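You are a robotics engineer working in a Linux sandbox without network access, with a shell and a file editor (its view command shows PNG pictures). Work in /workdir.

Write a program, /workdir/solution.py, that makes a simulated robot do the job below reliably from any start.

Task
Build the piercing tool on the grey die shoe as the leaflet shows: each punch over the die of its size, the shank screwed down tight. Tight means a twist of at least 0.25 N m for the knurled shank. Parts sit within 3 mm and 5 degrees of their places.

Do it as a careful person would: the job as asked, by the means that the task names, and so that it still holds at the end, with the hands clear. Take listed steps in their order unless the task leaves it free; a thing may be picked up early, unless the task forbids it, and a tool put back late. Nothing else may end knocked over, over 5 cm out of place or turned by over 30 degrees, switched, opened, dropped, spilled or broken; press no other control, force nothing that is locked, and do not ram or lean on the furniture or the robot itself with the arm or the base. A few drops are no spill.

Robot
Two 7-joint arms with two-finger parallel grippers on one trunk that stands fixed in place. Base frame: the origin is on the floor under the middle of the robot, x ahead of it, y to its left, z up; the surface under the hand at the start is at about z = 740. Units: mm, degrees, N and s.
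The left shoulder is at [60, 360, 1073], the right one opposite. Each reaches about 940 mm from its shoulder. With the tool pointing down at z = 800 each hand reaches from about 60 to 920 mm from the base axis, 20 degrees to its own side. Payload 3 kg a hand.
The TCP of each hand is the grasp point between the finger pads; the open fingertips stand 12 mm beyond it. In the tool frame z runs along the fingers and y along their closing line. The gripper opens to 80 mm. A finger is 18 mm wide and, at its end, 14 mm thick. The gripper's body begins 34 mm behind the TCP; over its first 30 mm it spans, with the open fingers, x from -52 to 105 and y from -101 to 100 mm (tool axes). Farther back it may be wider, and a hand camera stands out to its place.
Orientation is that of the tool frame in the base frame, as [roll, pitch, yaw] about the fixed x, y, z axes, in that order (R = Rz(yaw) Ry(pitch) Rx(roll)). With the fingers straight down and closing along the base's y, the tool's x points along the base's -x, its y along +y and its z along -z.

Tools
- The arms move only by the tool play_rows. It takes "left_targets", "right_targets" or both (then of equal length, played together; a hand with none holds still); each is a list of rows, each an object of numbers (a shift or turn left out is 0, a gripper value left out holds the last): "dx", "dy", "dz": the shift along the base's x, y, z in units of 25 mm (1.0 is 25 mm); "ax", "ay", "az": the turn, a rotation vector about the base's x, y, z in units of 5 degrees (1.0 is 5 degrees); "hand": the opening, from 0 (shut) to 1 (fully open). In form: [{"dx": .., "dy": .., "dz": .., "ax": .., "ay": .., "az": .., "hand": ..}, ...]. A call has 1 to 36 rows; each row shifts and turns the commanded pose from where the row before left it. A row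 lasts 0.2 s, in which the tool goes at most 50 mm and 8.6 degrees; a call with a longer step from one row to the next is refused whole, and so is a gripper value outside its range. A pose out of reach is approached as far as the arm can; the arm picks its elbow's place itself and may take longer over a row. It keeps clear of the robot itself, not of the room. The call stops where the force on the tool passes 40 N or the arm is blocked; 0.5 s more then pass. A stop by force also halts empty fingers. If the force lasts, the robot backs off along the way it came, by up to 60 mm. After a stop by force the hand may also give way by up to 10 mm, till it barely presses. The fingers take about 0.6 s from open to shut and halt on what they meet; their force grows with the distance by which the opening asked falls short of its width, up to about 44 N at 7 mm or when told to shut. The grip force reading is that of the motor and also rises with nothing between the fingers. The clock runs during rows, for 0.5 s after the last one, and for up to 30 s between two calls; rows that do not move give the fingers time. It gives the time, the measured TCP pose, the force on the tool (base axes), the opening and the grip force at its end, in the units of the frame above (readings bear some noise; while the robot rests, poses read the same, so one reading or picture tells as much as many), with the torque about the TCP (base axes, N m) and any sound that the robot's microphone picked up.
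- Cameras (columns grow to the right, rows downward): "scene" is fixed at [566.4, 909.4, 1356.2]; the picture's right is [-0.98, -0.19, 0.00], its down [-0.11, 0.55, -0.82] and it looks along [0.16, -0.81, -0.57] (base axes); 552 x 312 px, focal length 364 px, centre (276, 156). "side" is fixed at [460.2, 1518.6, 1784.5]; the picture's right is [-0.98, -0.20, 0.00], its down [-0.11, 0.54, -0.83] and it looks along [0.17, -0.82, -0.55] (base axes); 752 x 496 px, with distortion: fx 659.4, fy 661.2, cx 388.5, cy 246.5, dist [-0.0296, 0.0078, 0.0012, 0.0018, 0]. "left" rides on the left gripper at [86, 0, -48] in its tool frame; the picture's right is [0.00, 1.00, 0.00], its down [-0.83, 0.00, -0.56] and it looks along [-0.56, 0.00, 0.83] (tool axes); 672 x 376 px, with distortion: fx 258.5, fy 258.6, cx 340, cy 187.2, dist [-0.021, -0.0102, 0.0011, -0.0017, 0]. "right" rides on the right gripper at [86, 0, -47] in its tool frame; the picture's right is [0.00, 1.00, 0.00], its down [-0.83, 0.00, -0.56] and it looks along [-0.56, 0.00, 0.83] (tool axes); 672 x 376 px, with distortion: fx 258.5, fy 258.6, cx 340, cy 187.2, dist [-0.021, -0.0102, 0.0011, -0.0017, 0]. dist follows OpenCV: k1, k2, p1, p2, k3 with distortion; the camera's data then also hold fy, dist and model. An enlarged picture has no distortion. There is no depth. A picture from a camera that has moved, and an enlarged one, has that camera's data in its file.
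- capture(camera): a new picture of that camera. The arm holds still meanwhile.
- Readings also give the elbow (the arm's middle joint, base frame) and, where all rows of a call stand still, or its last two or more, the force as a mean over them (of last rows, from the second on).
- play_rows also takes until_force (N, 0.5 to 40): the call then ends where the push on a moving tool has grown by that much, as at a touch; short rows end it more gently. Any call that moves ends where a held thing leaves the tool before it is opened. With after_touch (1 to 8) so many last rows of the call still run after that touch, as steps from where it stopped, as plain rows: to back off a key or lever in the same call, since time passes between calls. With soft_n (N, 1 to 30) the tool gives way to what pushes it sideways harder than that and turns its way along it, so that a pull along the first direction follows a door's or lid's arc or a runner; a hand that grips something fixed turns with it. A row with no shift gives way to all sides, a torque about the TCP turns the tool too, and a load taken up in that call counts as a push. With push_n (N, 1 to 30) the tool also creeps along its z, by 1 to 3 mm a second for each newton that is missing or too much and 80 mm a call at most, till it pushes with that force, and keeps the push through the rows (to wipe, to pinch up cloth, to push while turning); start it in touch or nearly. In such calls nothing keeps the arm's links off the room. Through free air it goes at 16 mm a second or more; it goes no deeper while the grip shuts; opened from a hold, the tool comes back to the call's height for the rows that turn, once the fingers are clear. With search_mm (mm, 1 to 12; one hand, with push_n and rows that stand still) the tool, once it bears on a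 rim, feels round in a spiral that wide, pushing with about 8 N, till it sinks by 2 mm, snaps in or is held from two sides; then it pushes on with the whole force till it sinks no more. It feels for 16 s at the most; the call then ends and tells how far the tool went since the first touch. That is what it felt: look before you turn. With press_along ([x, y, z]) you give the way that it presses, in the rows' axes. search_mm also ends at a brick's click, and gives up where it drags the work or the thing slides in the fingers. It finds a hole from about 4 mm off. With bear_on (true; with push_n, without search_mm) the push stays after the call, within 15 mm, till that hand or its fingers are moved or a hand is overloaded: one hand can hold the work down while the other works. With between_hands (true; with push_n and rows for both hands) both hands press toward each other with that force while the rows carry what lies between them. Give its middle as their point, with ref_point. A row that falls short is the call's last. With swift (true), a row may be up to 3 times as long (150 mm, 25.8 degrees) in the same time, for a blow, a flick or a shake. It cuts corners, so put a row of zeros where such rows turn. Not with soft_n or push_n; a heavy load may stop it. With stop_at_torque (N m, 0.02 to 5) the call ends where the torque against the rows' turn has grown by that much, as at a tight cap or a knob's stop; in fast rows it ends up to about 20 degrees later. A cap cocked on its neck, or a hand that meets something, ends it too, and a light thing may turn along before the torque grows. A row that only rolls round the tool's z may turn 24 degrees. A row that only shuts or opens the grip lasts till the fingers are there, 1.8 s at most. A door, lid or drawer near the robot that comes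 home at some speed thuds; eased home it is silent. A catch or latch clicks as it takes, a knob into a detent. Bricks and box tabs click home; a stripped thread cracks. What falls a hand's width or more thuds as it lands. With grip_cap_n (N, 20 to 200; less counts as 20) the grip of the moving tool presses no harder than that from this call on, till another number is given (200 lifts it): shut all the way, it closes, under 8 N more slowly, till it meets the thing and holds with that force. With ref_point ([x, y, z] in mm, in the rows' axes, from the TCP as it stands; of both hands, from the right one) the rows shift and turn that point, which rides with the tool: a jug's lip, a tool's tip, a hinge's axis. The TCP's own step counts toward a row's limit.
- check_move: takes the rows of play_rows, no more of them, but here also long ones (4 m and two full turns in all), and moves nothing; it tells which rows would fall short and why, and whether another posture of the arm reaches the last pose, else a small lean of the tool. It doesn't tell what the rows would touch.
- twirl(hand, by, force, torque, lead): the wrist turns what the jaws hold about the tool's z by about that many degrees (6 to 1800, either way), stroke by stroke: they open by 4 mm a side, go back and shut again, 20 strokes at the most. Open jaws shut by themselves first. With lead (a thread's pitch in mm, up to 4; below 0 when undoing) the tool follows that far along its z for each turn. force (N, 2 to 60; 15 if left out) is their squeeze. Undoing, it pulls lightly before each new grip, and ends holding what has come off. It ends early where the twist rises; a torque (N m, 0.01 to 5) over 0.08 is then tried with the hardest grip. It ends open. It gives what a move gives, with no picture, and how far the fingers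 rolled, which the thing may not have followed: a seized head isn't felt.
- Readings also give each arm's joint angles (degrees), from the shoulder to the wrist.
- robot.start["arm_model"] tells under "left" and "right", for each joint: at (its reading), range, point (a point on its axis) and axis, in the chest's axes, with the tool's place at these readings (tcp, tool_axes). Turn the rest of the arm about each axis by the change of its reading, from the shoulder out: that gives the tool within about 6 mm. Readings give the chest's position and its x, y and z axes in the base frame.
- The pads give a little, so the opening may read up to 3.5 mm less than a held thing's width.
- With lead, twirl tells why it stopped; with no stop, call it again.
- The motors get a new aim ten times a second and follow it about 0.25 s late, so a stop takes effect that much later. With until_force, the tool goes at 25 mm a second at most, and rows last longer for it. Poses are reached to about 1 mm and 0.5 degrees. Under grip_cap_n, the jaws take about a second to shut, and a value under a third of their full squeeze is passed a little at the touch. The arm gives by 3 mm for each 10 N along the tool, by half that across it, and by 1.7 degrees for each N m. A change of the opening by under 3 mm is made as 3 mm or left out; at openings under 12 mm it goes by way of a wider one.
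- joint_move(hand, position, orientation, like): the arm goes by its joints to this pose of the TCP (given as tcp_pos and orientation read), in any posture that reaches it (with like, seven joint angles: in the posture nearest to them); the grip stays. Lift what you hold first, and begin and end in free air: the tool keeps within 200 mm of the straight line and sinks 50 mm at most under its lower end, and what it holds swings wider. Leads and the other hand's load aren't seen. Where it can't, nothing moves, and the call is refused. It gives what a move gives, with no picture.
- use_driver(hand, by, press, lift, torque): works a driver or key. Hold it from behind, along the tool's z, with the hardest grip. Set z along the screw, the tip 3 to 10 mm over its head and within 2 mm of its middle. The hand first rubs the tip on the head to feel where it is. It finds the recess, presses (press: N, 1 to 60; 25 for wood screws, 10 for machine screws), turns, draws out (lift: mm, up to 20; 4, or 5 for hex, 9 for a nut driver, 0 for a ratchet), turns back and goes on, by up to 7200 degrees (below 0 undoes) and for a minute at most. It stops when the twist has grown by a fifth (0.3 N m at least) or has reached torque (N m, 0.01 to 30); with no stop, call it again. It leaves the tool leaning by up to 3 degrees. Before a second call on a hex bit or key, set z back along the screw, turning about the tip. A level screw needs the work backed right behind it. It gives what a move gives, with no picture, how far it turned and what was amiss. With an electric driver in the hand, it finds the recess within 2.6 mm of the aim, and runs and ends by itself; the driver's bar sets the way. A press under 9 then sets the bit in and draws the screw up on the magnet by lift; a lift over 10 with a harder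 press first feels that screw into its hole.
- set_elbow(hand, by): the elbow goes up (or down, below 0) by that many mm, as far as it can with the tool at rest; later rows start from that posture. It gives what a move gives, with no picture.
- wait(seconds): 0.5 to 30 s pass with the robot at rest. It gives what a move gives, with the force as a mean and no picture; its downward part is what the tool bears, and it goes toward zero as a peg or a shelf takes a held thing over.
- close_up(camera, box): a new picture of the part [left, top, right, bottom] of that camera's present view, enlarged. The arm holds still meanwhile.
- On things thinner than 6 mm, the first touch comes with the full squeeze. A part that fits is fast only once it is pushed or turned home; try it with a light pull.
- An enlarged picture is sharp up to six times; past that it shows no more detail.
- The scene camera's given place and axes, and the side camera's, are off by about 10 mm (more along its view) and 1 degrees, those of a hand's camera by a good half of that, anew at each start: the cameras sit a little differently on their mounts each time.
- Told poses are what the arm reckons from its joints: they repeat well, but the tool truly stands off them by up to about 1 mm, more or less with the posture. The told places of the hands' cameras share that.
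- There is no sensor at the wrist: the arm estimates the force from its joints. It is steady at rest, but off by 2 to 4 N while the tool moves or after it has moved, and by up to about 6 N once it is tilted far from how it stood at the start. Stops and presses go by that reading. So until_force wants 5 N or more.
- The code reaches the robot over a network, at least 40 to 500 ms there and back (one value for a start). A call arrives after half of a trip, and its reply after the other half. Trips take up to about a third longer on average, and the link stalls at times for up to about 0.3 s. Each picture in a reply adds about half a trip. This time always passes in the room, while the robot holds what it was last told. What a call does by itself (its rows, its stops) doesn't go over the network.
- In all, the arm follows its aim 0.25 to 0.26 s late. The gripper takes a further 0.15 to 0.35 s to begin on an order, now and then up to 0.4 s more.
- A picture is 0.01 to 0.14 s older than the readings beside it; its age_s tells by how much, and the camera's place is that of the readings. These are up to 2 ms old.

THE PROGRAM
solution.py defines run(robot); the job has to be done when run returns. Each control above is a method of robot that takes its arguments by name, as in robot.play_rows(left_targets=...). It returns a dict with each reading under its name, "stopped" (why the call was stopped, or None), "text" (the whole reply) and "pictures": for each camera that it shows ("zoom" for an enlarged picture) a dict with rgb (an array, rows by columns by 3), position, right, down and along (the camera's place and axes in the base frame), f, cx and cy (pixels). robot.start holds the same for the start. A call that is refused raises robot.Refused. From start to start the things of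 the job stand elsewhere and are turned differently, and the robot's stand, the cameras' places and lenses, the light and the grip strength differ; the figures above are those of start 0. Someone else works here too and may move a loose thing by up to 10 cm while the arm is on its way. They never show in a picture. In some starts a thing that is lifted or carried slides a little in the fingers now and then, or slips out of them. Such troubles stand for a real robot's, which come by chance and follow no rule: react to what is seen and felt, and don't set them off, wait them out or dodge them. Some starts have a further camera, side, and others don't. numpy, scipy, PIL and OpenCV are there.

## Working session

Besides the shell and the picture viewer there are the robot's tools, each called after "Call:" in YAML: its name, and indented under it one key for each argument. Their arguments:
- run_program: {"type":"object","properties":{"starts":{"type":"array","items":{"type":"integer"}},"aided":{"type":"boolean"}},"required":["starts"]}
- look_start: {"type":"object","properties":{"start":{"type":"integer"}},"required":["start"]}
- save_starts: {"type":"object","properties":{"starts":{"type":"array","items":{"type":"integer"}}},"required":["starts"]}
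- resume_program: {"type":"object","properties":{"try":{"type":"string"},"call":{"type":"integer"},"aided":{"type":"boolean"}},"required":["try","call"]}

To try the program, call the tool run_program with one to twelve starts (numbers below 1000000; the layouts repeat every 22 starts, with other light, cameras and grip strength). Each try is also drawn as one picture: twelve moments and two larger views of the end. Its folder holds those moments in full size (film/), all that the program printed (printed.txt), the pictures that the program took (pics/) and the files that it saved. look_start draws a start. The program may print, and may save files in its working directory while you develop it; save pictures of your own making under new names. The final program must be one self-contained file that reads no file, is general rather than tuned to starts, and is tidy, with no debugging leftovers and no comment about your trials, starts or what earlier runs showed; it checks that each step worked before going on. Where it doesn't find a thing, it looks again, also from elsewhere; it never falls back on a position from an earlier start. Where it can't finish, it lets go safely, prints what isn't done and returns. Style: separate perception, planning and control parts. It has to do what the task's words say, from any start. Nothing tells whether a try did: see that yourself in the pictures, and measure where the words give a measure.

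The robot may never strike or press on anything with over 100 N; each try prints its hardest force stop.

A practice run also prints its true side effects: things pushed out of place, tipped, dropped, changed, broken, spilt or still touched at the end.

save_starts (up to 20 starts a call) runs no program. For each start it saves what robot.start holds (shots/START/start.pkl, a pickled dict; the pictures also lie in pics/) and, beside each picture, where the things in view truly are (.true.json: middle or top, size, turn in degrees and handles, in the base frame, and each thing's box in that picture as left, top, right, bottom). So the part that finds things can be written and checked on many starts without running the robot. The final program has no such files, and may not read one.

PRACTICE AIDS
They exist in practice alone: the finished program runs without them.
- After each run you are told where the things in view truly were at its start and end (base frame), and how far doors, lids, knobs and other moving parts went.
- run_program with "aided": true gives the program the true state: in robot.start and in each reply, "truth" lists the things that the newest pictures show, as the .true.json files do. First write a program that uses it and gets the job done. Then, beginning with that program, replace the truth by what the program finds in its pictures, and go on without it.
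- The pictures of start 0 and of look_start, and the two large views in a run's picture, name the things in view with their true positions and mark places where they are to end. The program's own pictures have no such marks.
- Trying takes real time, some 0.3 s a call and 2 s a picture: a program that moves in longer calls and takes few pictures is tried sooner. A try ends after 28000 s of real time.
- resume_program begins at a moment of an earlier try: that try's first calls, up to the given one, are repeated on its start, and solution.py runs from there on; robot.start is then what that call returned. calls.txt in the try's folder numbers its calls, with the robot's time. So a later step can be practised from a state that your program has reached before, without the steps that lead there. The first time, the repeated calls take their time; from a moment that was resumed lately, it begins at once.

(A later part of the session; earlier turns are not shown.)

```bash
cd /workdir && ls && ls runs | tail -5 && wc -l src/*.py && cat src/d_finding.py
```

```text
dev
pics
runs
shots
solution.py
src
src_v1
src_v2
start0
v
034_start3
034_start4
034_start5
034_start6
034_start7
  287 src/a_geometry.py
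  205 src/b_parts.py
  242 src/c_vision.py
  388 src/d_finding.py
  318 src/e_planning.py
  141 src/f_control.py
  426 src/g_task.py
 2007 total
# ----------------------------------------------------------------------------------------------
# Perception: finding the things on the bench
# ----------------------------------------------------------------------------------------------

WORK_AREA = ((480, 1020), (-520, 640))
CELL = 1.5
SIGHT = 300


def tones(rgb):
    logs = np.log(np.asarray(rgb, np.float32) + 6)
    return np.stack([logs[..., 0] - logs[..., 1], logs[..., 2] - logs[..., 1], logs[..., 1]], -1)


def wood_tone(view):
    """The tone of the table, which stands in for a white balance."""
    found = tones(cv2.blur(view.rgb, (5, 5))).reshape(-1, 3)
    woody = (found[:, 0] > 0.03) & (found[:, 0] < 0.45) & (found[:, 1] < -0.18) & (found[:, 1] > -0.6)
    return np.median(found[woody] if woody.sum() > 1000 else found, axis=0)


def spot(view, kind, foot_height, count=4):
    """Rough poses at which the view shows a face of the kind's colour and outline, best first."""
    shape = kind.shape
    xs, ys = (np.arange(low, high, CELL) for low, high in WORK_AREA)
    cells = np.stack(np.broadcast_arrays(xs[:, None], ys[None], foot_height + shape.height), -1)
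    alike = kind.tint.likeness(tones(view.colours(cells)) - view.wood) * view.inside(view.project(cells))
    half = math.ceil((shape.radius + 6) / CELL)
    x, y = np.mgrid[-half:half + 1, -half:half + 1] * CELL
    yaws = [0] if shape.round else np.arange(0, 180, 5)
    scores = []
    for yaw in yaws:
        c, s = math.cos(math.radians(yaw)), math.sin(math.radians(yaw))
        face = shape.on_face(c * x + s * y, c * y - s * x)
        around = shape.on_face(c * x + s * y, c * y - s * x, inset=-6) & ~face
        kernel = face / face.sum() - 0.7 * around / around.sum()
        scores.append(cv2.filter2D(alike.astype(np.float32), -1, kernel.astype(np.float32)))
    best, best_yaw, found = np.max(scores, 0), np.argmax(scores, 0), []
    while len(found) < count and best.max() > 0.15:
        i, j = np.unravel_index(best.argmax(), best.shape)
        found.append(upright([xs[i], ys[j], foot_height], yaws[best_yaw[i, j]]))
        best[np.hypot(xs[:, None] - xs[i], ys[None] - ys[j]) < shape.radius + 6] = 0
    return found


def face_likeness(view, kind, pose, others=()):
    """How much of the face that is in sight has the kind's colour."""
    shape = kind.shape
    x, y = np.mgrid[-1:1:41j, -1:1:41j] * shape.radius
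    on = shape.on_face(x, y, inset=0.8)
    points = apply(pose, np.stack([x[on], y[on], np.full(on.sum(), shape.height)], 1))
    points = points[view.sees(points, others)]
    if len(points) < 0.2 * on.sum():
        return 0.0
    return float(kind.tint.likeness(tones(view.colours(points)) - view.wood).mean())


def fit_resting(view, kind, rough, reach, others=(), lift=0.6):
    """Fits the kind within the reach of a rough pose and lift of its height, leaning as that does."""
    shape, middle = kind.shape, middle_of(kind.shape, rough)
    doubt = doubt_of([reach, reach, lift], [0.15 + lift / 6] * 2 + [3])
    spins = np.linspace(-1, 1, 2 * math.ceil(reach / 4) + 1) * min(reach / 2, 6)
    poses = [nudged(rough, np.r_[unit(view.eye - middle) * depth, UP * spin], middle)
             for spin in ([0] if shape.round and stands(rough) else spins)
             for depth in ([0] if lift < 3 else [-1.5 * lift, 0, 1.5 * lift])]
    match = locate(view, shape, poses, level_grid(reach, 1.0), doubt, others, keep=3 if stands(rough) else 12)
    return refine([view], shape, match.pose, doubt, others)


def fit_either_way(view, kind, rough, reach, others=(), lift=0.6):
    """Like fit_resting, but a plate is tried both ways round."""
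    match = fit_resting(view, kind, rough, reach, others, lift)
    if kind.shape.round:
        return match
    doubt = doubt_of([1, 1, lift], [0.15 + lift / 6] * 2 + [1])
    return best_of([match, refine([view], kind.shape, spun(match.pose, 180), doubt, others)])


def recognise(view, kind, rough, reach, others=(), lift=0.6):
    """Like fit_either_way, but the score also counts the colour of the face."""
    match = fit_either_way(view, kind, rough, reach, others, lift)
    match.score *= min(1.0, face_likeness(view, kind, match.pose, others) / 0.5)
    return match


def find_guide(view, thing, others):
    """Fits a plate that cannot be far from where it is thought to be."""
    return locate(view, thing.kind.shape, [thing.pose], level_grid(2, 0.5), doubt_of([2, 2, 1.5], [0.3, 0.3, 0.6]), others)


def fit_held(view, kind, held):
    """Fits a part between the jaws, where it may have slid down or swung about their line."""
    shape, across, pose = kind.shape, view.tool[:3, 1], view.tool @ held
    axes = np.stack([np.cross(across, UP), across, UP], 1)
    lever = apply(pose, [0, 0, shape.height / 2]) - view.tool[:3, 3]
    doubt = doubt_of([0.3, 0.5, 2.5], [0.4, 1, 0.3], axes, lever)
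    matches = {drop: refine([view], shape, raised(pose, -drop), doubt, prior=pose) for drop in (0, 2.5, 5, 7.5)}
    match = matches[max(matches, key=lambda drop: matches[drop].score - 0.01 * drop)]
    if match.score > kind.sure:
        return match
    poses = [view.tool @ frame(rotation=turn([0, swing, 0])) @ held for swing in range(-20, 21, 4)]
    shifts = grid((axes[:, 0], 6, 1.0), (UP, 12, 1.0))
    return locate(view, shape, poses, shifts, doubt_of([1, 0.5, 3], [0.5, 4, 0.5], axes, lever), keep=4)


def grounded(view, pose, like, point):
    """The pose, leaning like another and slid along the sight line till their points are level."""
    seen, height = apply(pose, point), apply(like, point)[2]
    seen = view.eye + (seen - view.eye) * (height - view.eye[2]) / (seen[2] - view.eye[2])
    spin = turn_vector(pose[:3, :3] @ like[:3, :3].T)[2]
    return frame(seen, turn(UP * spin) @ like[:3, :3]) @ frame(-np.asarray(point, float))


@dataclass
class Sighting:
    side: str
    told: np.ndarray        # the camera's pose as the arm tells it
    seen: np.ndarray        # the shoe's pose in the camera's frame
    weight: np.ndarray      # whitens an error of that pose


def sighting_of(side, view, match):
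    spread = match.spread + doubt_of([0.35] * 3, [0.12] * 3)
    return Sighting(side, view.told, inverse(view.pose) @ match.pose, np.linalg.cholesky(np.linalg.inv(spread)).T)


def calibrate(sightings):
    """The shoe's pose and the true mounts of the hand cameras that best explain the sightings."""
    middle = [0, 0, SHOE.shape.height / 2]

    def unpack(x):
        mounts = {side: frame(x[i:i + 3], turn(x[i + 3:i + 6])) for side, i in (("left", 4), ("right", 10))}
        return upright(x[:3], x[3]), mounts

    def errors(x):
        shoe, mounts = unpack(x)
        found = [[(x[2] - TABLE_HEIGHT) / 0.4], x[4:] / np.tile([4, 4, 7, 0.6, 0.6, 0.6], 2)]
        for sighting in sightings:
            seen = sighting.told @ mounts[sighting.side] @ sighting.seen
            spin = turn_vector(seen[:3, :3] @ shoe[:3, :3].T)
            found.append(sighting.weight @ np.r_[apply(seen, middle) - apply(shoe, middle), spin])
        return np.concatenate(found)

    first = sightings[0].told @ sightings[0].seen
    start = np.r_[first[:2, 3], TABLE_HEIGHT, yaw_of(first), np.zeros(12)]
    return unpack(least_squares(errors, start, loss="soft_l1", f_scale=2.0).x)


class Eye:
    """The camera on one hand."""

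    def __init__(self, robot, arm):
        self.robot, self.arm, self.side = robot, arm, arm.side
        self.lens = View(robot.start["pictures"][self.side])
        self.on_tool = inverse(arm.pose) @ self.lens.told
        self.mount = np.eye(4)
        self.wood = wood_tone(self.lens)
        self.tool = arm.pose    # at the last picture, which tells it more exactly than the arm does

    def view_of(self, picture):
        view = View(picture, self.mount, self.wood)
        view.tool = self.tool = view.told @ inverse(self.on_tool)
        view.screens = [Body(finger_solids(self.arm.width, padding=1.5), view.tool)]
        return view

    def wide(self):
        return self.view_of(self.robot.capture(camera=self.side)["pictures"][self.side])

    def close(self, shape, pose, margin):
        """A picture of the shape at this pose and of the margin round it, at up to 4 px a mm."""
        camera = self.arm.pose @ self.on_tool @ self.mount
        pixels = self.lens.project(apply(pose, shape.hull), camera)
        scale = self.lens.focal[0] / max(apply(inverse(camera), pose[:3, 3])[2], 30)
        extent = np.ptp(pixels, axis=0) + 2 * margin * scale
        size = self.lens.size * min(1.0, max(*(extent / self.lens.size), scale / 4, 1 / 6))
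        corner = np.clip((pixels.min(0) + pixels.max(0) - size) / 2, 0, self.lens.size - size)
        box = [float(np.floor(edge)) for edge in (*corner, *(corner + size))]
        return self.view_of(self.robot.close_up(camera=self.side, box=box)["pictures"]["zoom"])

    def viewpoint(self, point, rotation, distance):
        """The tool's pose at which the camera looks at the point from that distance."""
        return frame(point - rotation @ apply(self.on_tool, [0, 0, distance]), rotation)


def look_for(eye, bench, thing, view):
    """The pose of a thing that the view shows standing on the table, or None."""
    kind, others = thing.kind, bench.screens(but=thing)
    height = bench.level + kind.stand
    for rough in spot(view, kind, height):
        if abs(rough[1, 3] - view.eye[1]) > SIGHT:
            continue
        if any(other.body.distance(apply(rough, [0, 0, kind.shape.height - 2])) < 3 for other in bench.known(but=thing)):
            continue
        close = eye.close(kind.shape, rough, 25)
        match = recognise(close, kind, rough, 14, others)
        if match.score > kind.sure:
            return grounded(close, match.pose, rough, [0, 0, kind.shape.height])
    return None


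def look_again(eye, thing, reach, others):
    """The exact pose of a thing that rests within the reach of where it was seen, or None."""
    kind = thing.kind
    view = eye.close(kind.shape, thing.pose, reach + 6)
    match = fit_either_way(view, kind, thing.pose, reach, others)
    point = [0, 0, kind.shape.height * (1 if stands(thing.pose) else 0.5)]
    pose = grounded(view, match.pose, thing.pose, point)
    return pose if match.score > kind.sure and gap_between(pose, thing.pose)[1] < 7 else None


def offset_of_mouth(eye, berth, hold, bench):
    """How far the hole of a berth is seen beside the place where it was thought to be."""
    guide = berth.guide
    view = eye.close(guide.kind.shape, guide.pose, 6)
    match = find_guide(view, guide, bench.screens(but=guide) + [Body(hold.kind.shape.solids, view.tool @ hold.pose)])
    if match.score < guide.kind.sure:
        return np.zeros(3)
    hole = apply(inverse(guide.pose), berth.mouth)
    return apply(grounded(view, match.pose, guide.pose, hole), hole) - berth.mouth


def look_in_rack(eye, bench, view):
    """Notes which of the pillars and punches stands in each slot of the rack."""
    for along in RACK_SLOTS:
        slot = bench.rack.pose @ frame([along, 0, PILLAR.stand])
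        wanted = {thing.kind: thing for thing in bench.unseen() if thing.kind.stand == PILLAR.stand}
        taken = any(np.linalg.norm(thing.pose[:3, 3] - slot[:3, 3]) < 10 for thing in bench.known())
        if taken or not wanted or not view.sees(apply(slot, PILLAR.shape.hull)).all():
            continue
        close = eye.close(PILLAR.shape, slot, 10)
        matches = {kind: fit_resting(close, kind, slot, 3, bench.screens()) for kind in wanted}
        kind = max(matches, key=lambda kind: matches[kind].score)
        if matches[kind].score > 1.2 * kind.sure:
            wanted[kind].pose = grounded(close, matches[kind].pose, slot, [0, 0, kind.shape.height])


def look_round(eye, bench):
    """Notes every thing not yet seen that can be made out from where the camera stands."""
    view = eye.wide()
    for thing in sorted(bench.unseen(), key=lambda thing: -thing.kind.shape.radius):
        if thing.kind.stand != PILLAR.stand:
            thing.pose = look_for(eye, bench, thing, view)
        if thing.kind is SHANK and thing.pose is not None:
            bench.holder = thing.pose[:3, 3] - UP * SHANK.stand
    if bench.rack.pose is not None:
        look_in_rack(eye, bench, view)


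# ----------------------------------------------------------------------------------------------
# Perception: finding a part that has been moved or has fallen
# ----------------------------------------------------------------------------------------------

RESTING, LOOSE = doubt_of([4, 4, 1], [2, 2, 8]), doubt_of([5, 5, 6], [15, 15, 15])
FAR_SIDE = 850


@dataclass
class Lead:
    """A close picture that may show a lost part, and the likeliest matches in it."""
    view: View
    matches: list

    @property
    def score(self):
        return self.matches[0].score if self.matches else 0.0


def find_in_hole(views, kind, pose, others):
    """Fits a part that is in the hole of this pose, but maybe not all the way down; None if it is not."""
    shifts = grid(((1, 0, 0), 3, 1.5), ((0, 1, 0), 3, 1.5), (UP, 36, 1.5)) + 33 * UP
    doubt = doubt_of([1.5, 1.5, 3], [1.5, 1.5, 1.5])
    match = best_of([refine(views, kind.shape, rough.pose, doubt, others)
                     for rough in sweep(views, kind.shape, [pose], shifts, others, keep=5)])
    scores = [refine([view], kind.shape, match.pose, doubt, others).score for view in views]
    return match.pose if min(scores) > 0.8 * kind.sure and np.mean(scores) > kind.sure else None


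def oddities(view, bench, cell=3.0):
    """Places on the table at which the view shows something small that is not yet accounted for.

    On the far side, what hangs on to something large is a corner of the leaflet.
    """
    xs, ys = (np.arange(low, high, cell) for low, high in WORK_AREA)
    cells = np.stack(np.broadcast_arrays(xs[:, None], ys[None], bench.level + 8), -1)
    points = cells.reshape(-1, 3)
    odd = (WOOD.likeness(tones(view.colours(points)) - view.wood) < 0.6) | ~view.sees(points)
    hidden = ~view.sees(points, bench.obstacles())
    odd, hidden = (mask.reshape(cells.shape[:2]).astype(np.uint8) for mask in (odd, hidden))
    large = cv2.morphologyEx(odd, cv2.MORPH_OPEN, np.ones((27, 27)))
    large[-1] = 1
    small = (odd > large | cv2.dilate(hidden, np.ones((5, 5)))).astype(np.uint8)
    count, labels, boxes, middles = cv2.connectedComponentsWithStats(cv2.dilate(small, np.ones((3, 3))))
    corners = labels[(large > 0) & (cells[..., 0] > FAR_SIDE)]
    return [np.array([xs[0], ys[0], bench.level]) + np.r_[middles[label, ::-1] * cell, 0]
            for label in range(1, count) if label not in corners and small[labels == label].sum() * cell ** 2 > 70]


def ways_to_lie(kind, place):
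    """Poses in which a round part may have come to rest on a place, lean by lean."""
    bearings = np.arange(0, 360, 2.5 + 250 / kind.shape.height)
    return [[laid(kind.shape, place, bearing, lean) for bearing in (bearings if lean % 180 else [0])
             if not kind.reversible or bearing < 180] for lean in (0, *kind.rests)]


def ways_to_stick(kind, pose):
    """Poses in which a part may be stuck askew in the mouth of its stand."""
    mouth = apply(pose, [0, 0, RACK.shape.height - kind.stand])
    return [[nudged(raised(pose, lift), np.r_[0, 0, 0, turn(UP * bearing) @ [lean, 0, 0]], mouth)
             for lean in (5, 11, 17, 23) for bearing in range(0, 360, 300 // lean)] for lift in (4, 12)]


def hiding_places(view, bench, thing):
    """Where a lost part may be: for each place, groups of poses and how far they may be off."""
    kind = thing.kind

    def away(place):
        return min(np.linalg.norm(place[:2] - point[:2]) for point in (thing.trace, thing.former[:3, 3]))

    if kind.shape.round:
        found = [(ways_to_lie(kind, place), 30) for place in sorted(oddities(view, bench), key=away)[:5]]
    else:
        found = [([[spun(rough, spin) for spin in (-5, 0, 5)]], 20) for rough in spot(view, kind, bench.level, 2)]
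    if kind.stand and bench.in_hole(thing.former):
        found.append((ways_to_stick(kind, thing.former), 4))
    return found + [([[thing.former]], 20)]


def judged(views, shape, poses, bench):
    """Matches for those of the poses at which the shape could rest, best first."""
    matches = [Match(pose, np.mean([evidence(view, shape, pose) ** 0.5 for view in views]) ** 2)
               for pose in poses if bench.bears(shape, pose)]
    return sorted(matches, key=lambda match: -match.score)


def lead_in(view, kind, groups, reach, bench):
    """Fits the kind within the reach of each group of poses."""
    shape, views = kind.shape, [view.overlook(bench.obstacles())]
    poses = [refine(views, shape, rough.pose, RESTING, reach=2.5).pose
             for poses in groups for rough in sweep(views, shape, poses, level_grid(reach, 2), keep=5)]
    return Lead(view, judged(views, shape, poses, bench)[:4])


def leads_to(eye, bench, thing):
    """What may be the lost part, as far as can be told from where the camera stands; best first."""
    kind, view = thing.kind, eye.wide()
    leads = [lead_in(eye.close(kind.shape, groups[0][0], reach + 20), kind, groups, reach, bench)
             for groups, reach in hiding_places(view, bench, thing)
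             if view.sees(middle_of(kind.shape, groups[0][0])[None])[0]]
    return sorted(leads, key=lambda lead: -lead.score)


def follow_lead(view, kind, lead, bench):
    """The best match of the kind both in the lead's picture and in a view from another side.

    A part that is propped up lies nearer along the first sight line than it seemed to.
    """
    shape, views, poses = kind.shape, [lead.view, view.overlook(bench.obstacles())], []
    for match in lead.matches:
        middle = middle_of(shape, match.pose)
        ray = unit(lead.view.eye - middle)
        hinge = unit(np.cross(ray, match.pose[:3, 2]))
        propped = [nudged(match.pose, np.r_[ray * depth, hinge * swing], middle)
                   for depth in range(-8, 33, 4) for swing in range(-35, 36, 7)]
        slides = grid((match.pose[:3, 2], shape.height / 8, 2), (hinge, 2, 2))
        for group, shifts in (([match.pose], level_grid(10, 1)), (propped, slides)):
            for rough in sweep(views, shape, group, shifts, keep=2):
                pose = refine(views, shape, rough.pose, LOOSE, reach=2.5).pose
                ways = [pose] if shape.round else [pose, spun(pose, 180)]
                poses += [refine(views, shape, way, LOOSE).pose for way in ways]
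    return best_of(judged(views, shape, poses, bench) + [Match(lead.matches[0].pose, 0.0)])


def come_to_rest(kind, pose, level):
    """The pose, put right where it is close to one in which the kind rests on the table or in its stand."""
    shape = kind.shape
    if kind.reversible and lean_of(pose) > 100:
        pose = end_for_end(shape, pose)
    middle, lean, height = middle_of(shape, pose), lean_of(pose), span_of(shape, pose)[0] - level
    if shape.round:
        pose = frame(pose[:3, 3], laid(shape, middle, bearing_of(pose), lean)[:3, :3])
    rest = min((0, *kind.rests), key=lambda rest: abs(rest - lean))
    floor = min((0, kind.stand * (rest == 0)), key=lambda floor: abs(floor - height))
    if abs(rest - lean) > 3 + 150 / max(shape.height, shape.radius) or abs(floor - height) > 6:
        return pose
    pose = nudged(pose, np.r_[0, 0, 0, unit(np.cross(UP, pose[:3, 2])) * (rest - lean)], middle)
    return raised(pose, level + floor - span_of(shape, pose)[0])
```

```bash
cd /workdir && cat src/g_task.py
```

```text
# ----------------------------------------------------------------------------------------------
# The job
# ----------------------------------------------------------------------------------------------

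ATTEMPTS, MOST_MOVES = 8, 6
LOOKOUTS = [("left", (640, 280, 1020)), ("right", (640, -150, 1020)), ("left", (700, 100, 1000)),
            ("right", (660, -330, 1000)), ("left", (660, 470, 1000))]
PARKING = (680, 520, 1000)
FAR_VIEWS = [(40, 0, 210), (-60, 0, 210), (-170, 0, 210), (0, 0, 330), (-150, 25, 230), (-185, 40, 220)]
NEAR_VIEWS = [(-180, 35, 130), (-150, 42, 130), (-180, 0, 110), (0, 0, 110)]


def side_of(point):
    return "left" if point[1] > 0 else "right"


def lookouts_round(point):
    """The lookouts from which to search for something that went missing at this point, nearest first."""
    x, y, _ = point
    nearby = [(side_of(point), place) for place in ((np.clip(x - 110, 580, 700), y, 1000), (570, y, 1040))]
    return nearby + sorted(LOOKOUTS, key=lambda lookout: abs(lookout[1][1] - y))


@dataclass
class Hold:
    """A part in a hand."""
    arm: Arm
    thing: Thing
    width: float
    pose: np.ndarray    # in the tool's frame
    home: Berth

    @property
    def kind(self):
        return self.thing.kind

    @property
    def firm(self):
        return self.arm.grips(self.width)

    def over(self, berth):
        """The height of the part over its place in the berth."""
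        return (self.arm.pose @ self.pose)[2, 3] - berth.pose[2, 3]


class Job:
    def __init__(self, robot):
        link = Link(robot)
        self.arms = {side: Arm(link, side) for side in ("left", "right")}
        self.eyes = {arm: Eye(robot, arm) for arm in self.arms.values()}
        self.bench = Bench()
        self.sightings = []
        self.to_do = ["find the things", *(f"fit the {step.kind.name}" for step in LEAFLET), "tighten the shank"]

    def build(self):
        self.persist(self.survey)
        for step in LEAFLET:
            self.persist(self.fit, step)
        self.persist(self.tighten)

    def persist(self, action, *arguments):
        for attempt in range(1, ATTEMPTS + 1):
            try:
                action(*arguments)
                self.to_do.pop(0)
                return
            except Trouble as trouble:
                if attempt == ATTEMPTS:
                    raise
                print(f"Trying again to {self.to_do[0]}: {trouble}.")

    # Getting about

    def go(self, arm, target, opening=None, load=()):
        """Takes a hand over all things to the target, once the other hand is out of the way."""
        for other in self.arms.values():
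            if other is not arm:
                self.park(other)
        arm.travel(target, self.bench.skyline() + 22, opening, load)

    def park(self, arm):
        place = np.multiply(PARKING, [1, arm.reach.sign, 1])
        if np.linalg.norm(arm.pose[:3, 3] - place) > 20:
            arm.travel(arm.reach.stance(place, 0, 0), self.bench.skyline() + 60)

    def look_out(self, side, position):
        """Takes a camera to a lookout and gives its eye."""
        eye = self.eyes[self.arms[side]]
        self.go(eye.arm, frame(position, attitude(0, 0)), FULL_OPENING)
        eye.wood = wood_tone(eye.wide())
        return eye

    def look_across(self, eye, shape, pose, earlier, margin):
        """A close picture of the shape at this pose, from a side other than that of the earlier ones."""
        tool = other_viewpoint(eye, shape, pose, [view.eye for view in earlier], self.bench)
        if tool is not None:
            self.go(eye.arm, tool, FULL_OPENING)
        return eye.close(shape, pose, margin)

    # Finding things

    def survey(self):
        """Finds the shoe, learns the cameras' mounts from it and finds the parts."""
        self.find_shoe()
        for views in (FAR_VIEWS, NEAR_VIEWS):
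            for eye in self.eyes.values():
                self.sight_shoe(eye, views)
            self.bench.forget_loose_parts()
            self.search()

    def find_shoe(self):
        for side, position in LOOKOUTS:
            eye = self.look_out(side, position)
            if any(self.note_shoe(eye, rough) for rough in spot(eye.wide(), SHOE, TABLE_HEIGHT)):
                return
        raise Trouble("the die shoe is nowhere to be seen")

    def note_shoe(self, eye, rough):
        """Takes a picture of the shoe and lets it improve the shoe's pose and the cameras' mounts."""
        first = all(sighting.side != eye.side for sighting in self.sightings)
        view = eye.close(SHOE.shape, rough, 30 if first else 14)
        others = self.bench.screens(but=self.bench.shoe)
        match = fit_either_way(view, SHOE, rough, 24 if first else 10, others, lift=6)
        if match.score < SHOE.sure:
            return False
        self.sightings.append(sighting_of(eye.side, view, match))
        self.bench.shoe.pose, mounts = calibrate(self.sightings)
        for each in self.eyes.values():
            each.mount = mounts[each.side]
        return True

    def sight_shoe(self, eye, views):
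        shoe = self.bench.shoe
        for view in views:
            for tool in viewpoints(eye, apply(shoe.pose, [0, 0, SHOE.shape.height]), [view], self.bench):
                self.go(eye.arm, tool, FULL_OPENING)
                self.note_shoe(eye, shoe.pose)

    def search(self):
        """Looks from one place after another till every thing has been seen."""
        for side, position in LOOKOUTS:
            if self.bench.unseen():
                look_round(self.look_out(side, position), self.bench)

    def recover(self, thing):
        """Looks for a part that has been moved or has fallen, first where it went missing."""
        pose = self.look_in_hole(thing) if self.bench.in_hole(thing.former) else None
        for side, position in lookouts_round(thing.trace):
            if pose is None:
                pose = self.look_about(self.look_out(side, position), thing)
        if pose is not None:
            thing.pose = come_to_rest(thing.kind, pose, self.bench.level)

    def look_in_hole(self, thing):
        eye, views = self.eyes[self.arms[side_of(thing.former[:3, 3])]], []
        while len(views) < 2:
            views.append(self.look_across(eye, thing.kind.shape, raised(thing.former, 20), views, 30))
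        return find_in_hole(views, thing.kind, thing.former, self.bench.screens())

    def look_about(self, eye, thing):
        """The pose of a lost part that shows from where the camera stands and from another side, or None."""
        kind, best = thing.kind, Match(None, 0.8 * thing.kind.sure)
        for lead in leads_to(eye, self.bench, thing)[:3]:
            if lead.score > 1.15 * best.score:
                view = self.look_across(eye, kind.shape, lead.matches[0].pose, [lead.view], 30)
                if np.linalg.norm(view.eye - lead.view.eye) > 50:
                    best = best_of([best, follow_lead(view, kind, lead, self.bench)])
        return best.pose

    def at_hand(self, kind):
        """The loose parts of this kind."""
        things = [thing for thing in self.bench.parts if thing.kind is kind and not thing.fitted]
        if any(thing in self.bench.unseen() for thing in things):
            self.search()
        for thing in things:
            if thing.pose is None and thing.former is not None:
                self.recover(thing)
        things = [thing for thing in things if thing.pose is not None]
        if not things:
            raise Trouble(f"the {kind.name} is nowhere to be seen")
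        return things

    # Fitting a part

    def fit(self, step):
        berth = self.bench.berth(step)
        hold = self.deliver(step.kind, berth)
        hold.thing.pose = berth.pose
        if not self.seats(hold.arm, hold.thing, berth):
            hold.thing.leave()
            raise Trouble(f"the {step.kind.name} does not sit in its place")
        hold.thing.fitted = True

    def deliver(self, kind, berth):
        """Fetches a part of this kind and lets go of it in the berth; a fallen one is righted first."""
        for _ in range(MOST_MOVES):
            things = self.at_hand(kind)
            move = plan_next_move(self.arms.values(), things, berth, self.bench)
            if move.arm is None:
                things[0].leave()
                raise Trouble(f"no hand can take the {kind.name}")
            hold = self.take(move)
            self.carry(hold, move.berth)
            if move.berth is berth:
                return hold
            hold.thing.pose = rocked(kind, move.berth.pose)
            hold.arm.rise(hold.arm.height + 40)
        raise Trouble(f"the {kind.name} cannot be righted")

    def take(self, move):
        arm, thing, kind = move.arm, move.thing, move.thing.kind
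        eye, others = self.eyes[arm], self.bench.screens(but=thing)
        thing.pose = move.grip.pose
        above = span_of(kind.shape, thing.pose)[1] + finger_drop(move.tool) + 10 - move.tool[2, 3]
        self.go(arm, raised(move.tool, above), move.opening)
        pose = look_again(eye, thing, 6, others)
        if pose is None:
            thing.leave()
            raise Trouble(f"the {kind.name} is not where it was")
        tool = pose @ inverse(thing.pose) @ move.tool
        thing.pose = pose
        try:
            arm.settle(raised(tool, above), within=0.6)
            arm.move(tool, pace=5, until_force=14)
            arm.settle(tool, within=0.5)
            arm.grip(move.grip.width)
            if not arm.grips(move.grip.width):
                raise Trouble(f"the jaws did not close on the {kind.name}")
        except Trouble:
            thing.leave()
            arm.set_jaws(move.opening)
            arm.rise(tool[2, 3] + above)
            raise
        seen = look_again(eye, thing, 2, others)
        held = inverse(arm.pose) @ pose if seen is None else inverse(eye.tool) @ seen
        hold = Hold(arm, thing, move.grip.width, held, self.bench.home(thing))
        thing.leave()
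        return hold

    def carry(self, hold, berth):
        """Lifts the part and puts it in the berth, or else back where it came from."""
        try:
            hold.arm.rise(hold.arm.height + 26, pace=7)
            self.place(hold, berth)
        except Trouble:
            if hold.firm:
                self.put_back(hold)
            hold.thing.trace = hold.arm.pose[:3, 3]
            raise

    def put_back(self, hold):
        try:
            self.place(hold, hold.home)
            hold.thing.pose = hold.home.pose
        except Trouble:
            if hold.firm:
                hold.arm.lower(hold.arm.pose, hold.arm.height - self.bench.level)
                hold.arm.set_jaws(hold.width + RELEASE)
        hold.arm.rise(hold.arm.height + 40)

    def place(self, hold, berth):
        """Puts the part in the berth. One that was lifted lying may have sagged in the jaws unseen."""
        for attempts_left, sag in ((2, 0), (1, 3.5), (0, -3.5)):
            try:
                self.bring(hold, berth, 0 if stands(hold.home.pose) else sag)
                self.insert(hold, berth)
                return
            except Trouble as trouble:
                if not attempts_left or not hold.firm:
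                    raise
                print(f"Aiming again: {trouble}.")
                hold.arm.rise(hold.arm.height + berth.depth + 9 - hold.over(berth), pace=7)

    def bring(self, hold, berth, sag):
        """Carries the part to just over its berth, allowing for a foot that has sagged by that much."""
        arm, kind = hold.arm, hold.kind
        for _ in range(3):
            _, planned = plan_placing(arm.reach, kind, hold.width, hold.pose, berth, self.bench, self.bench.obstacles())
            if planned is None:
                raise Trouble(f"the {kind.name} cannot be brought to its place as it is held")
            self.go(arm, raised(planned, berth.depth + 12), load=[apply(hold.pose, kind.shape.hull)])
            goal = planned @ hold.pose
            self.check_hold(hold)
            tool = goal @ inverse(hold.pose)
            if max(gap_between(tool, planned)) < 5:
                break
        if berth.guide is not None:
            tool = shifted(tool, offset_of_mouth(self.eyes[arm], berth, hold, self.bench))
        arm.settle(shifted(tool, (berth.depth + 2.5) * UP + sag * np.cross(UP, tool[:3, 1])))

    def check_hold(self, hold):
        """Checks that the part is still in the hand, and notes how it sits there now."""
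        if not hold.firm:
            raise Trouble(f"the {hold.kind.name} slipped out of the fingers")
        view = self.eyes[hold.arm].close(hold.kind.shape, hold.arm.pose @ hold.pose, 14)
        match = fit_held(view, hold.kind, hold.pose)
        if match.score > hold.kind.sure:
            hold.pose = inverse(view.tool) @ match.pose

    def insert(self, hold, berth):
        """Takes the part in as far as the fingers can, and lets go."""
        arm, kind = hold.arm, hold.kind
        seated = raised(arm.pose, -hold.over(berth))
        lowest = lowest_hold(berth, seated)[2, 3] - seated[2, 3]
        on_rim = berth.depth - 1.2 if berth.depth > 5 else berth.depth + 2
        force = light = max(6.0, arm.reading("ft_force")[2] + 5)
        arm.push(light)
        if berth.depth and hold.over(berth) > on_rim:
            arm.feel_for_hole(light + 2, 3)
        if berth.depth and hold.over(berth) > on_rim:
            raise Trouble(f"the {kind.name} does not find its way in")
        while berth.depth and hold.over(berth) > lowest + 1.2 and force < kind.force + light:
            before = hold.over(berth)
            if before > lowest + 12:
                straight = frame(berth.mouth, seated[:3, :3]) @ frame(-apply(inverse(arm.pose), berth.mouth))
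                arm.lower(straight, before - lowest - 3)
            arm.push(force)
            force += 6 * (before - hold.over(berth) < 3)
        if berth.depth > 5 and not berth.pressed and hold.over(berth) > 0.4 * berth.depth:
            raise Trouble(f"the {kind.name} is stuck on its way in")
        if berth.screw:
            arm.screw_on(berth.screw, light)
        arm.push(1)
        arm.set_jaws(hold.width + RELEASE)

    def seats(self, arm, thing, berth):
        """Presses the part home where it needs that, and tells whether it is seen to sit in its berth."""
        stance = arm.pose
        if berth.pressed and not any(self.press(arm, stance, thing) < 1.5 for _ in range(4)):
            return False
        if self.sits(arm, thing, berth):
            return True
        if thing.kind is SPRING or berth.pressed or berth.screw:
            return False
        return self.press(arm, stance, thing) < 1.5 and self.sits(arm, thing, berth)

    def press(self, arm, stance, thing):
        """Presses the part to its pose with the shut fingertips; tells how far it stands too high."""
        tilt = tilt_of(stance)
        tool = frame(apply(thing.pose, [0, 0, thing.kind.shape.height]),
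                     attitude(heading_of(stance), tilt * (abs(tilt) > 5)))
        tool = tool @ frame(-lowest_edge(tool))
        arm.rise(max(tool[2, 3] + 24, arm.height + 10))
        if gap_between(arm.pose, tool)[1] > 15:
            self.go(arm, raised(tool, 30))
        arm.move(raised(tool, 22), opening=0)
        arm.settle(raised(tool, 17), within=0.6)
        for force in range(10, int(thing.kind.force) + 1, 10):
            arm.push(force, arm.height - tool[2, 3])
            if arm.height < tool[2, 3] + 0.6:
                break
        if arm.height > tool[2, 3] + 4:
            arm.feel_for_hole(10, 3)
            arm.push(thing.kind.force)
        proud = arm.height - tool[2, 3]
        arm.push(1)
        return proud

    def sits(self, arm, thing, berth):
        """Rises and looks whether the part sits at its pose, if need be from other sides too."""
        kind, eye, views = thing.kind, self.eyes[arm], []
        arm.rise(max(span_of(kind.shape, thing.pose)[1] + 50, berth.mouth[2] + 30), pace=15)
        arm.set_jaws(min(FULL_OPENING, kind.width + 36))
        while len(views) < 3:
            views.append(self.look_across(eye, kind.shape, thing.pose, views, 10) if views
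                         else eye.close(kind.shape, thing.pose, 10))
            match = fit_resting(views[-1], kind, thing.pose, 3, self.bench.screens(but=thing))
            shift, spin = gap_between(match.pose, thing.pose)
            if match.score > kind.sure and shift < 3 and (spin < 4 or kind.shape.round):
                return True
        return False

    # Tightening the shank

    def tighten(self):
        """Runs the shank down by its spigot, feels that it is down and wrings it by its knurl."""
        shank = next(thing for thing in self.bench.parts if thing.kind is SHANK)
        seat = Berth(raised(self.bench.berth(LEAFLET[-1]).pose, -THREAD_TRAVEL))
        point = apply(shank.pose, [0, 0, SHANK.grip])
        arm = max(self.arms.values(), key=lambda arm: arm.reach.spare(arm.reach.stance(point, 0, 0)))
        self.reach_round(arm, shank, arm.reach.stance(point, -45, 0), SHANK.width)
        arm.twirl(max(shank.pose[2, 3] - seat.pose[2, 3], 0.8) / THREAD_PITCH * 360, 0.2)
        shank.pose = seat.pose
        proud = self.press(arm, frame(point, attitude(heading_of(arm.pose), 0)), shank)
        shank.pose = raised(seat.pose, np.clip(proud, 0, THREAD_TRAVEL))
        if proud > 2.8:
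            raise Trouble(f"the shank stands {proud:.1f} mm too high")
        tools = [seat.pose @ frame([0, 0, KNURL_GRIP], attitude(heading, 0)) for heading in (14, 194)]
        self.reach_round(arm, shank, min(tools, key=arm.reach.strain), KNURL_WIDTH)
        torque = arm.wring(KNURL_WIDTH, 0.42)
        if torque < TIGHT + 0.1:
            raise Trouble(f"the shank took only {torque:.2f} N m")
        shank.pose = seat.pose
        if not self.sits(arm, shank, seat):
            raise Trouble("the shank is not seen screwed down")
        print(f"The shank is tightened with {torque:.2f} N m.")

    def reach_round(self, arm, shank, tool, width):
        """Puts the open jaws round the shank where it is that wide."""
        above = span_of(SHANK.shape, shank.pose)[1] + FINGERTIP + 10 - tool[2, 3]
        self.go(arm, raised(tool, above), width + 14)
        pose = look_again(self.eyes[arm], shank, 3, self.bench.screens(but=shank))
        if pose is None:
            raise Trouble("the shank is not seen in its hole")
        tool = shifted(tool, (pose - shank.pose)[:3, 3])
        arm.settle(raised(tool, above))
        arm.move(tool, pace=5, until_force=14)
        arm.settle(tool)

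    def clear(self):
        for arm in self.arms.values():
            try:
                self.park(arm)
            except Trouble as trouble:
                print(f"The {arm.side} hand is not parked: {trouble}.")


def run(robot):
    job = Job(robot)
    try:
        job.build()
    except Trouble as trouble:
        print(f"Stopped: {trouble}. Not done: {', '.join(job.to_do)}.")
    else:
        print("The piercing tool is built and its shank is tight.")
    job.clear()
```

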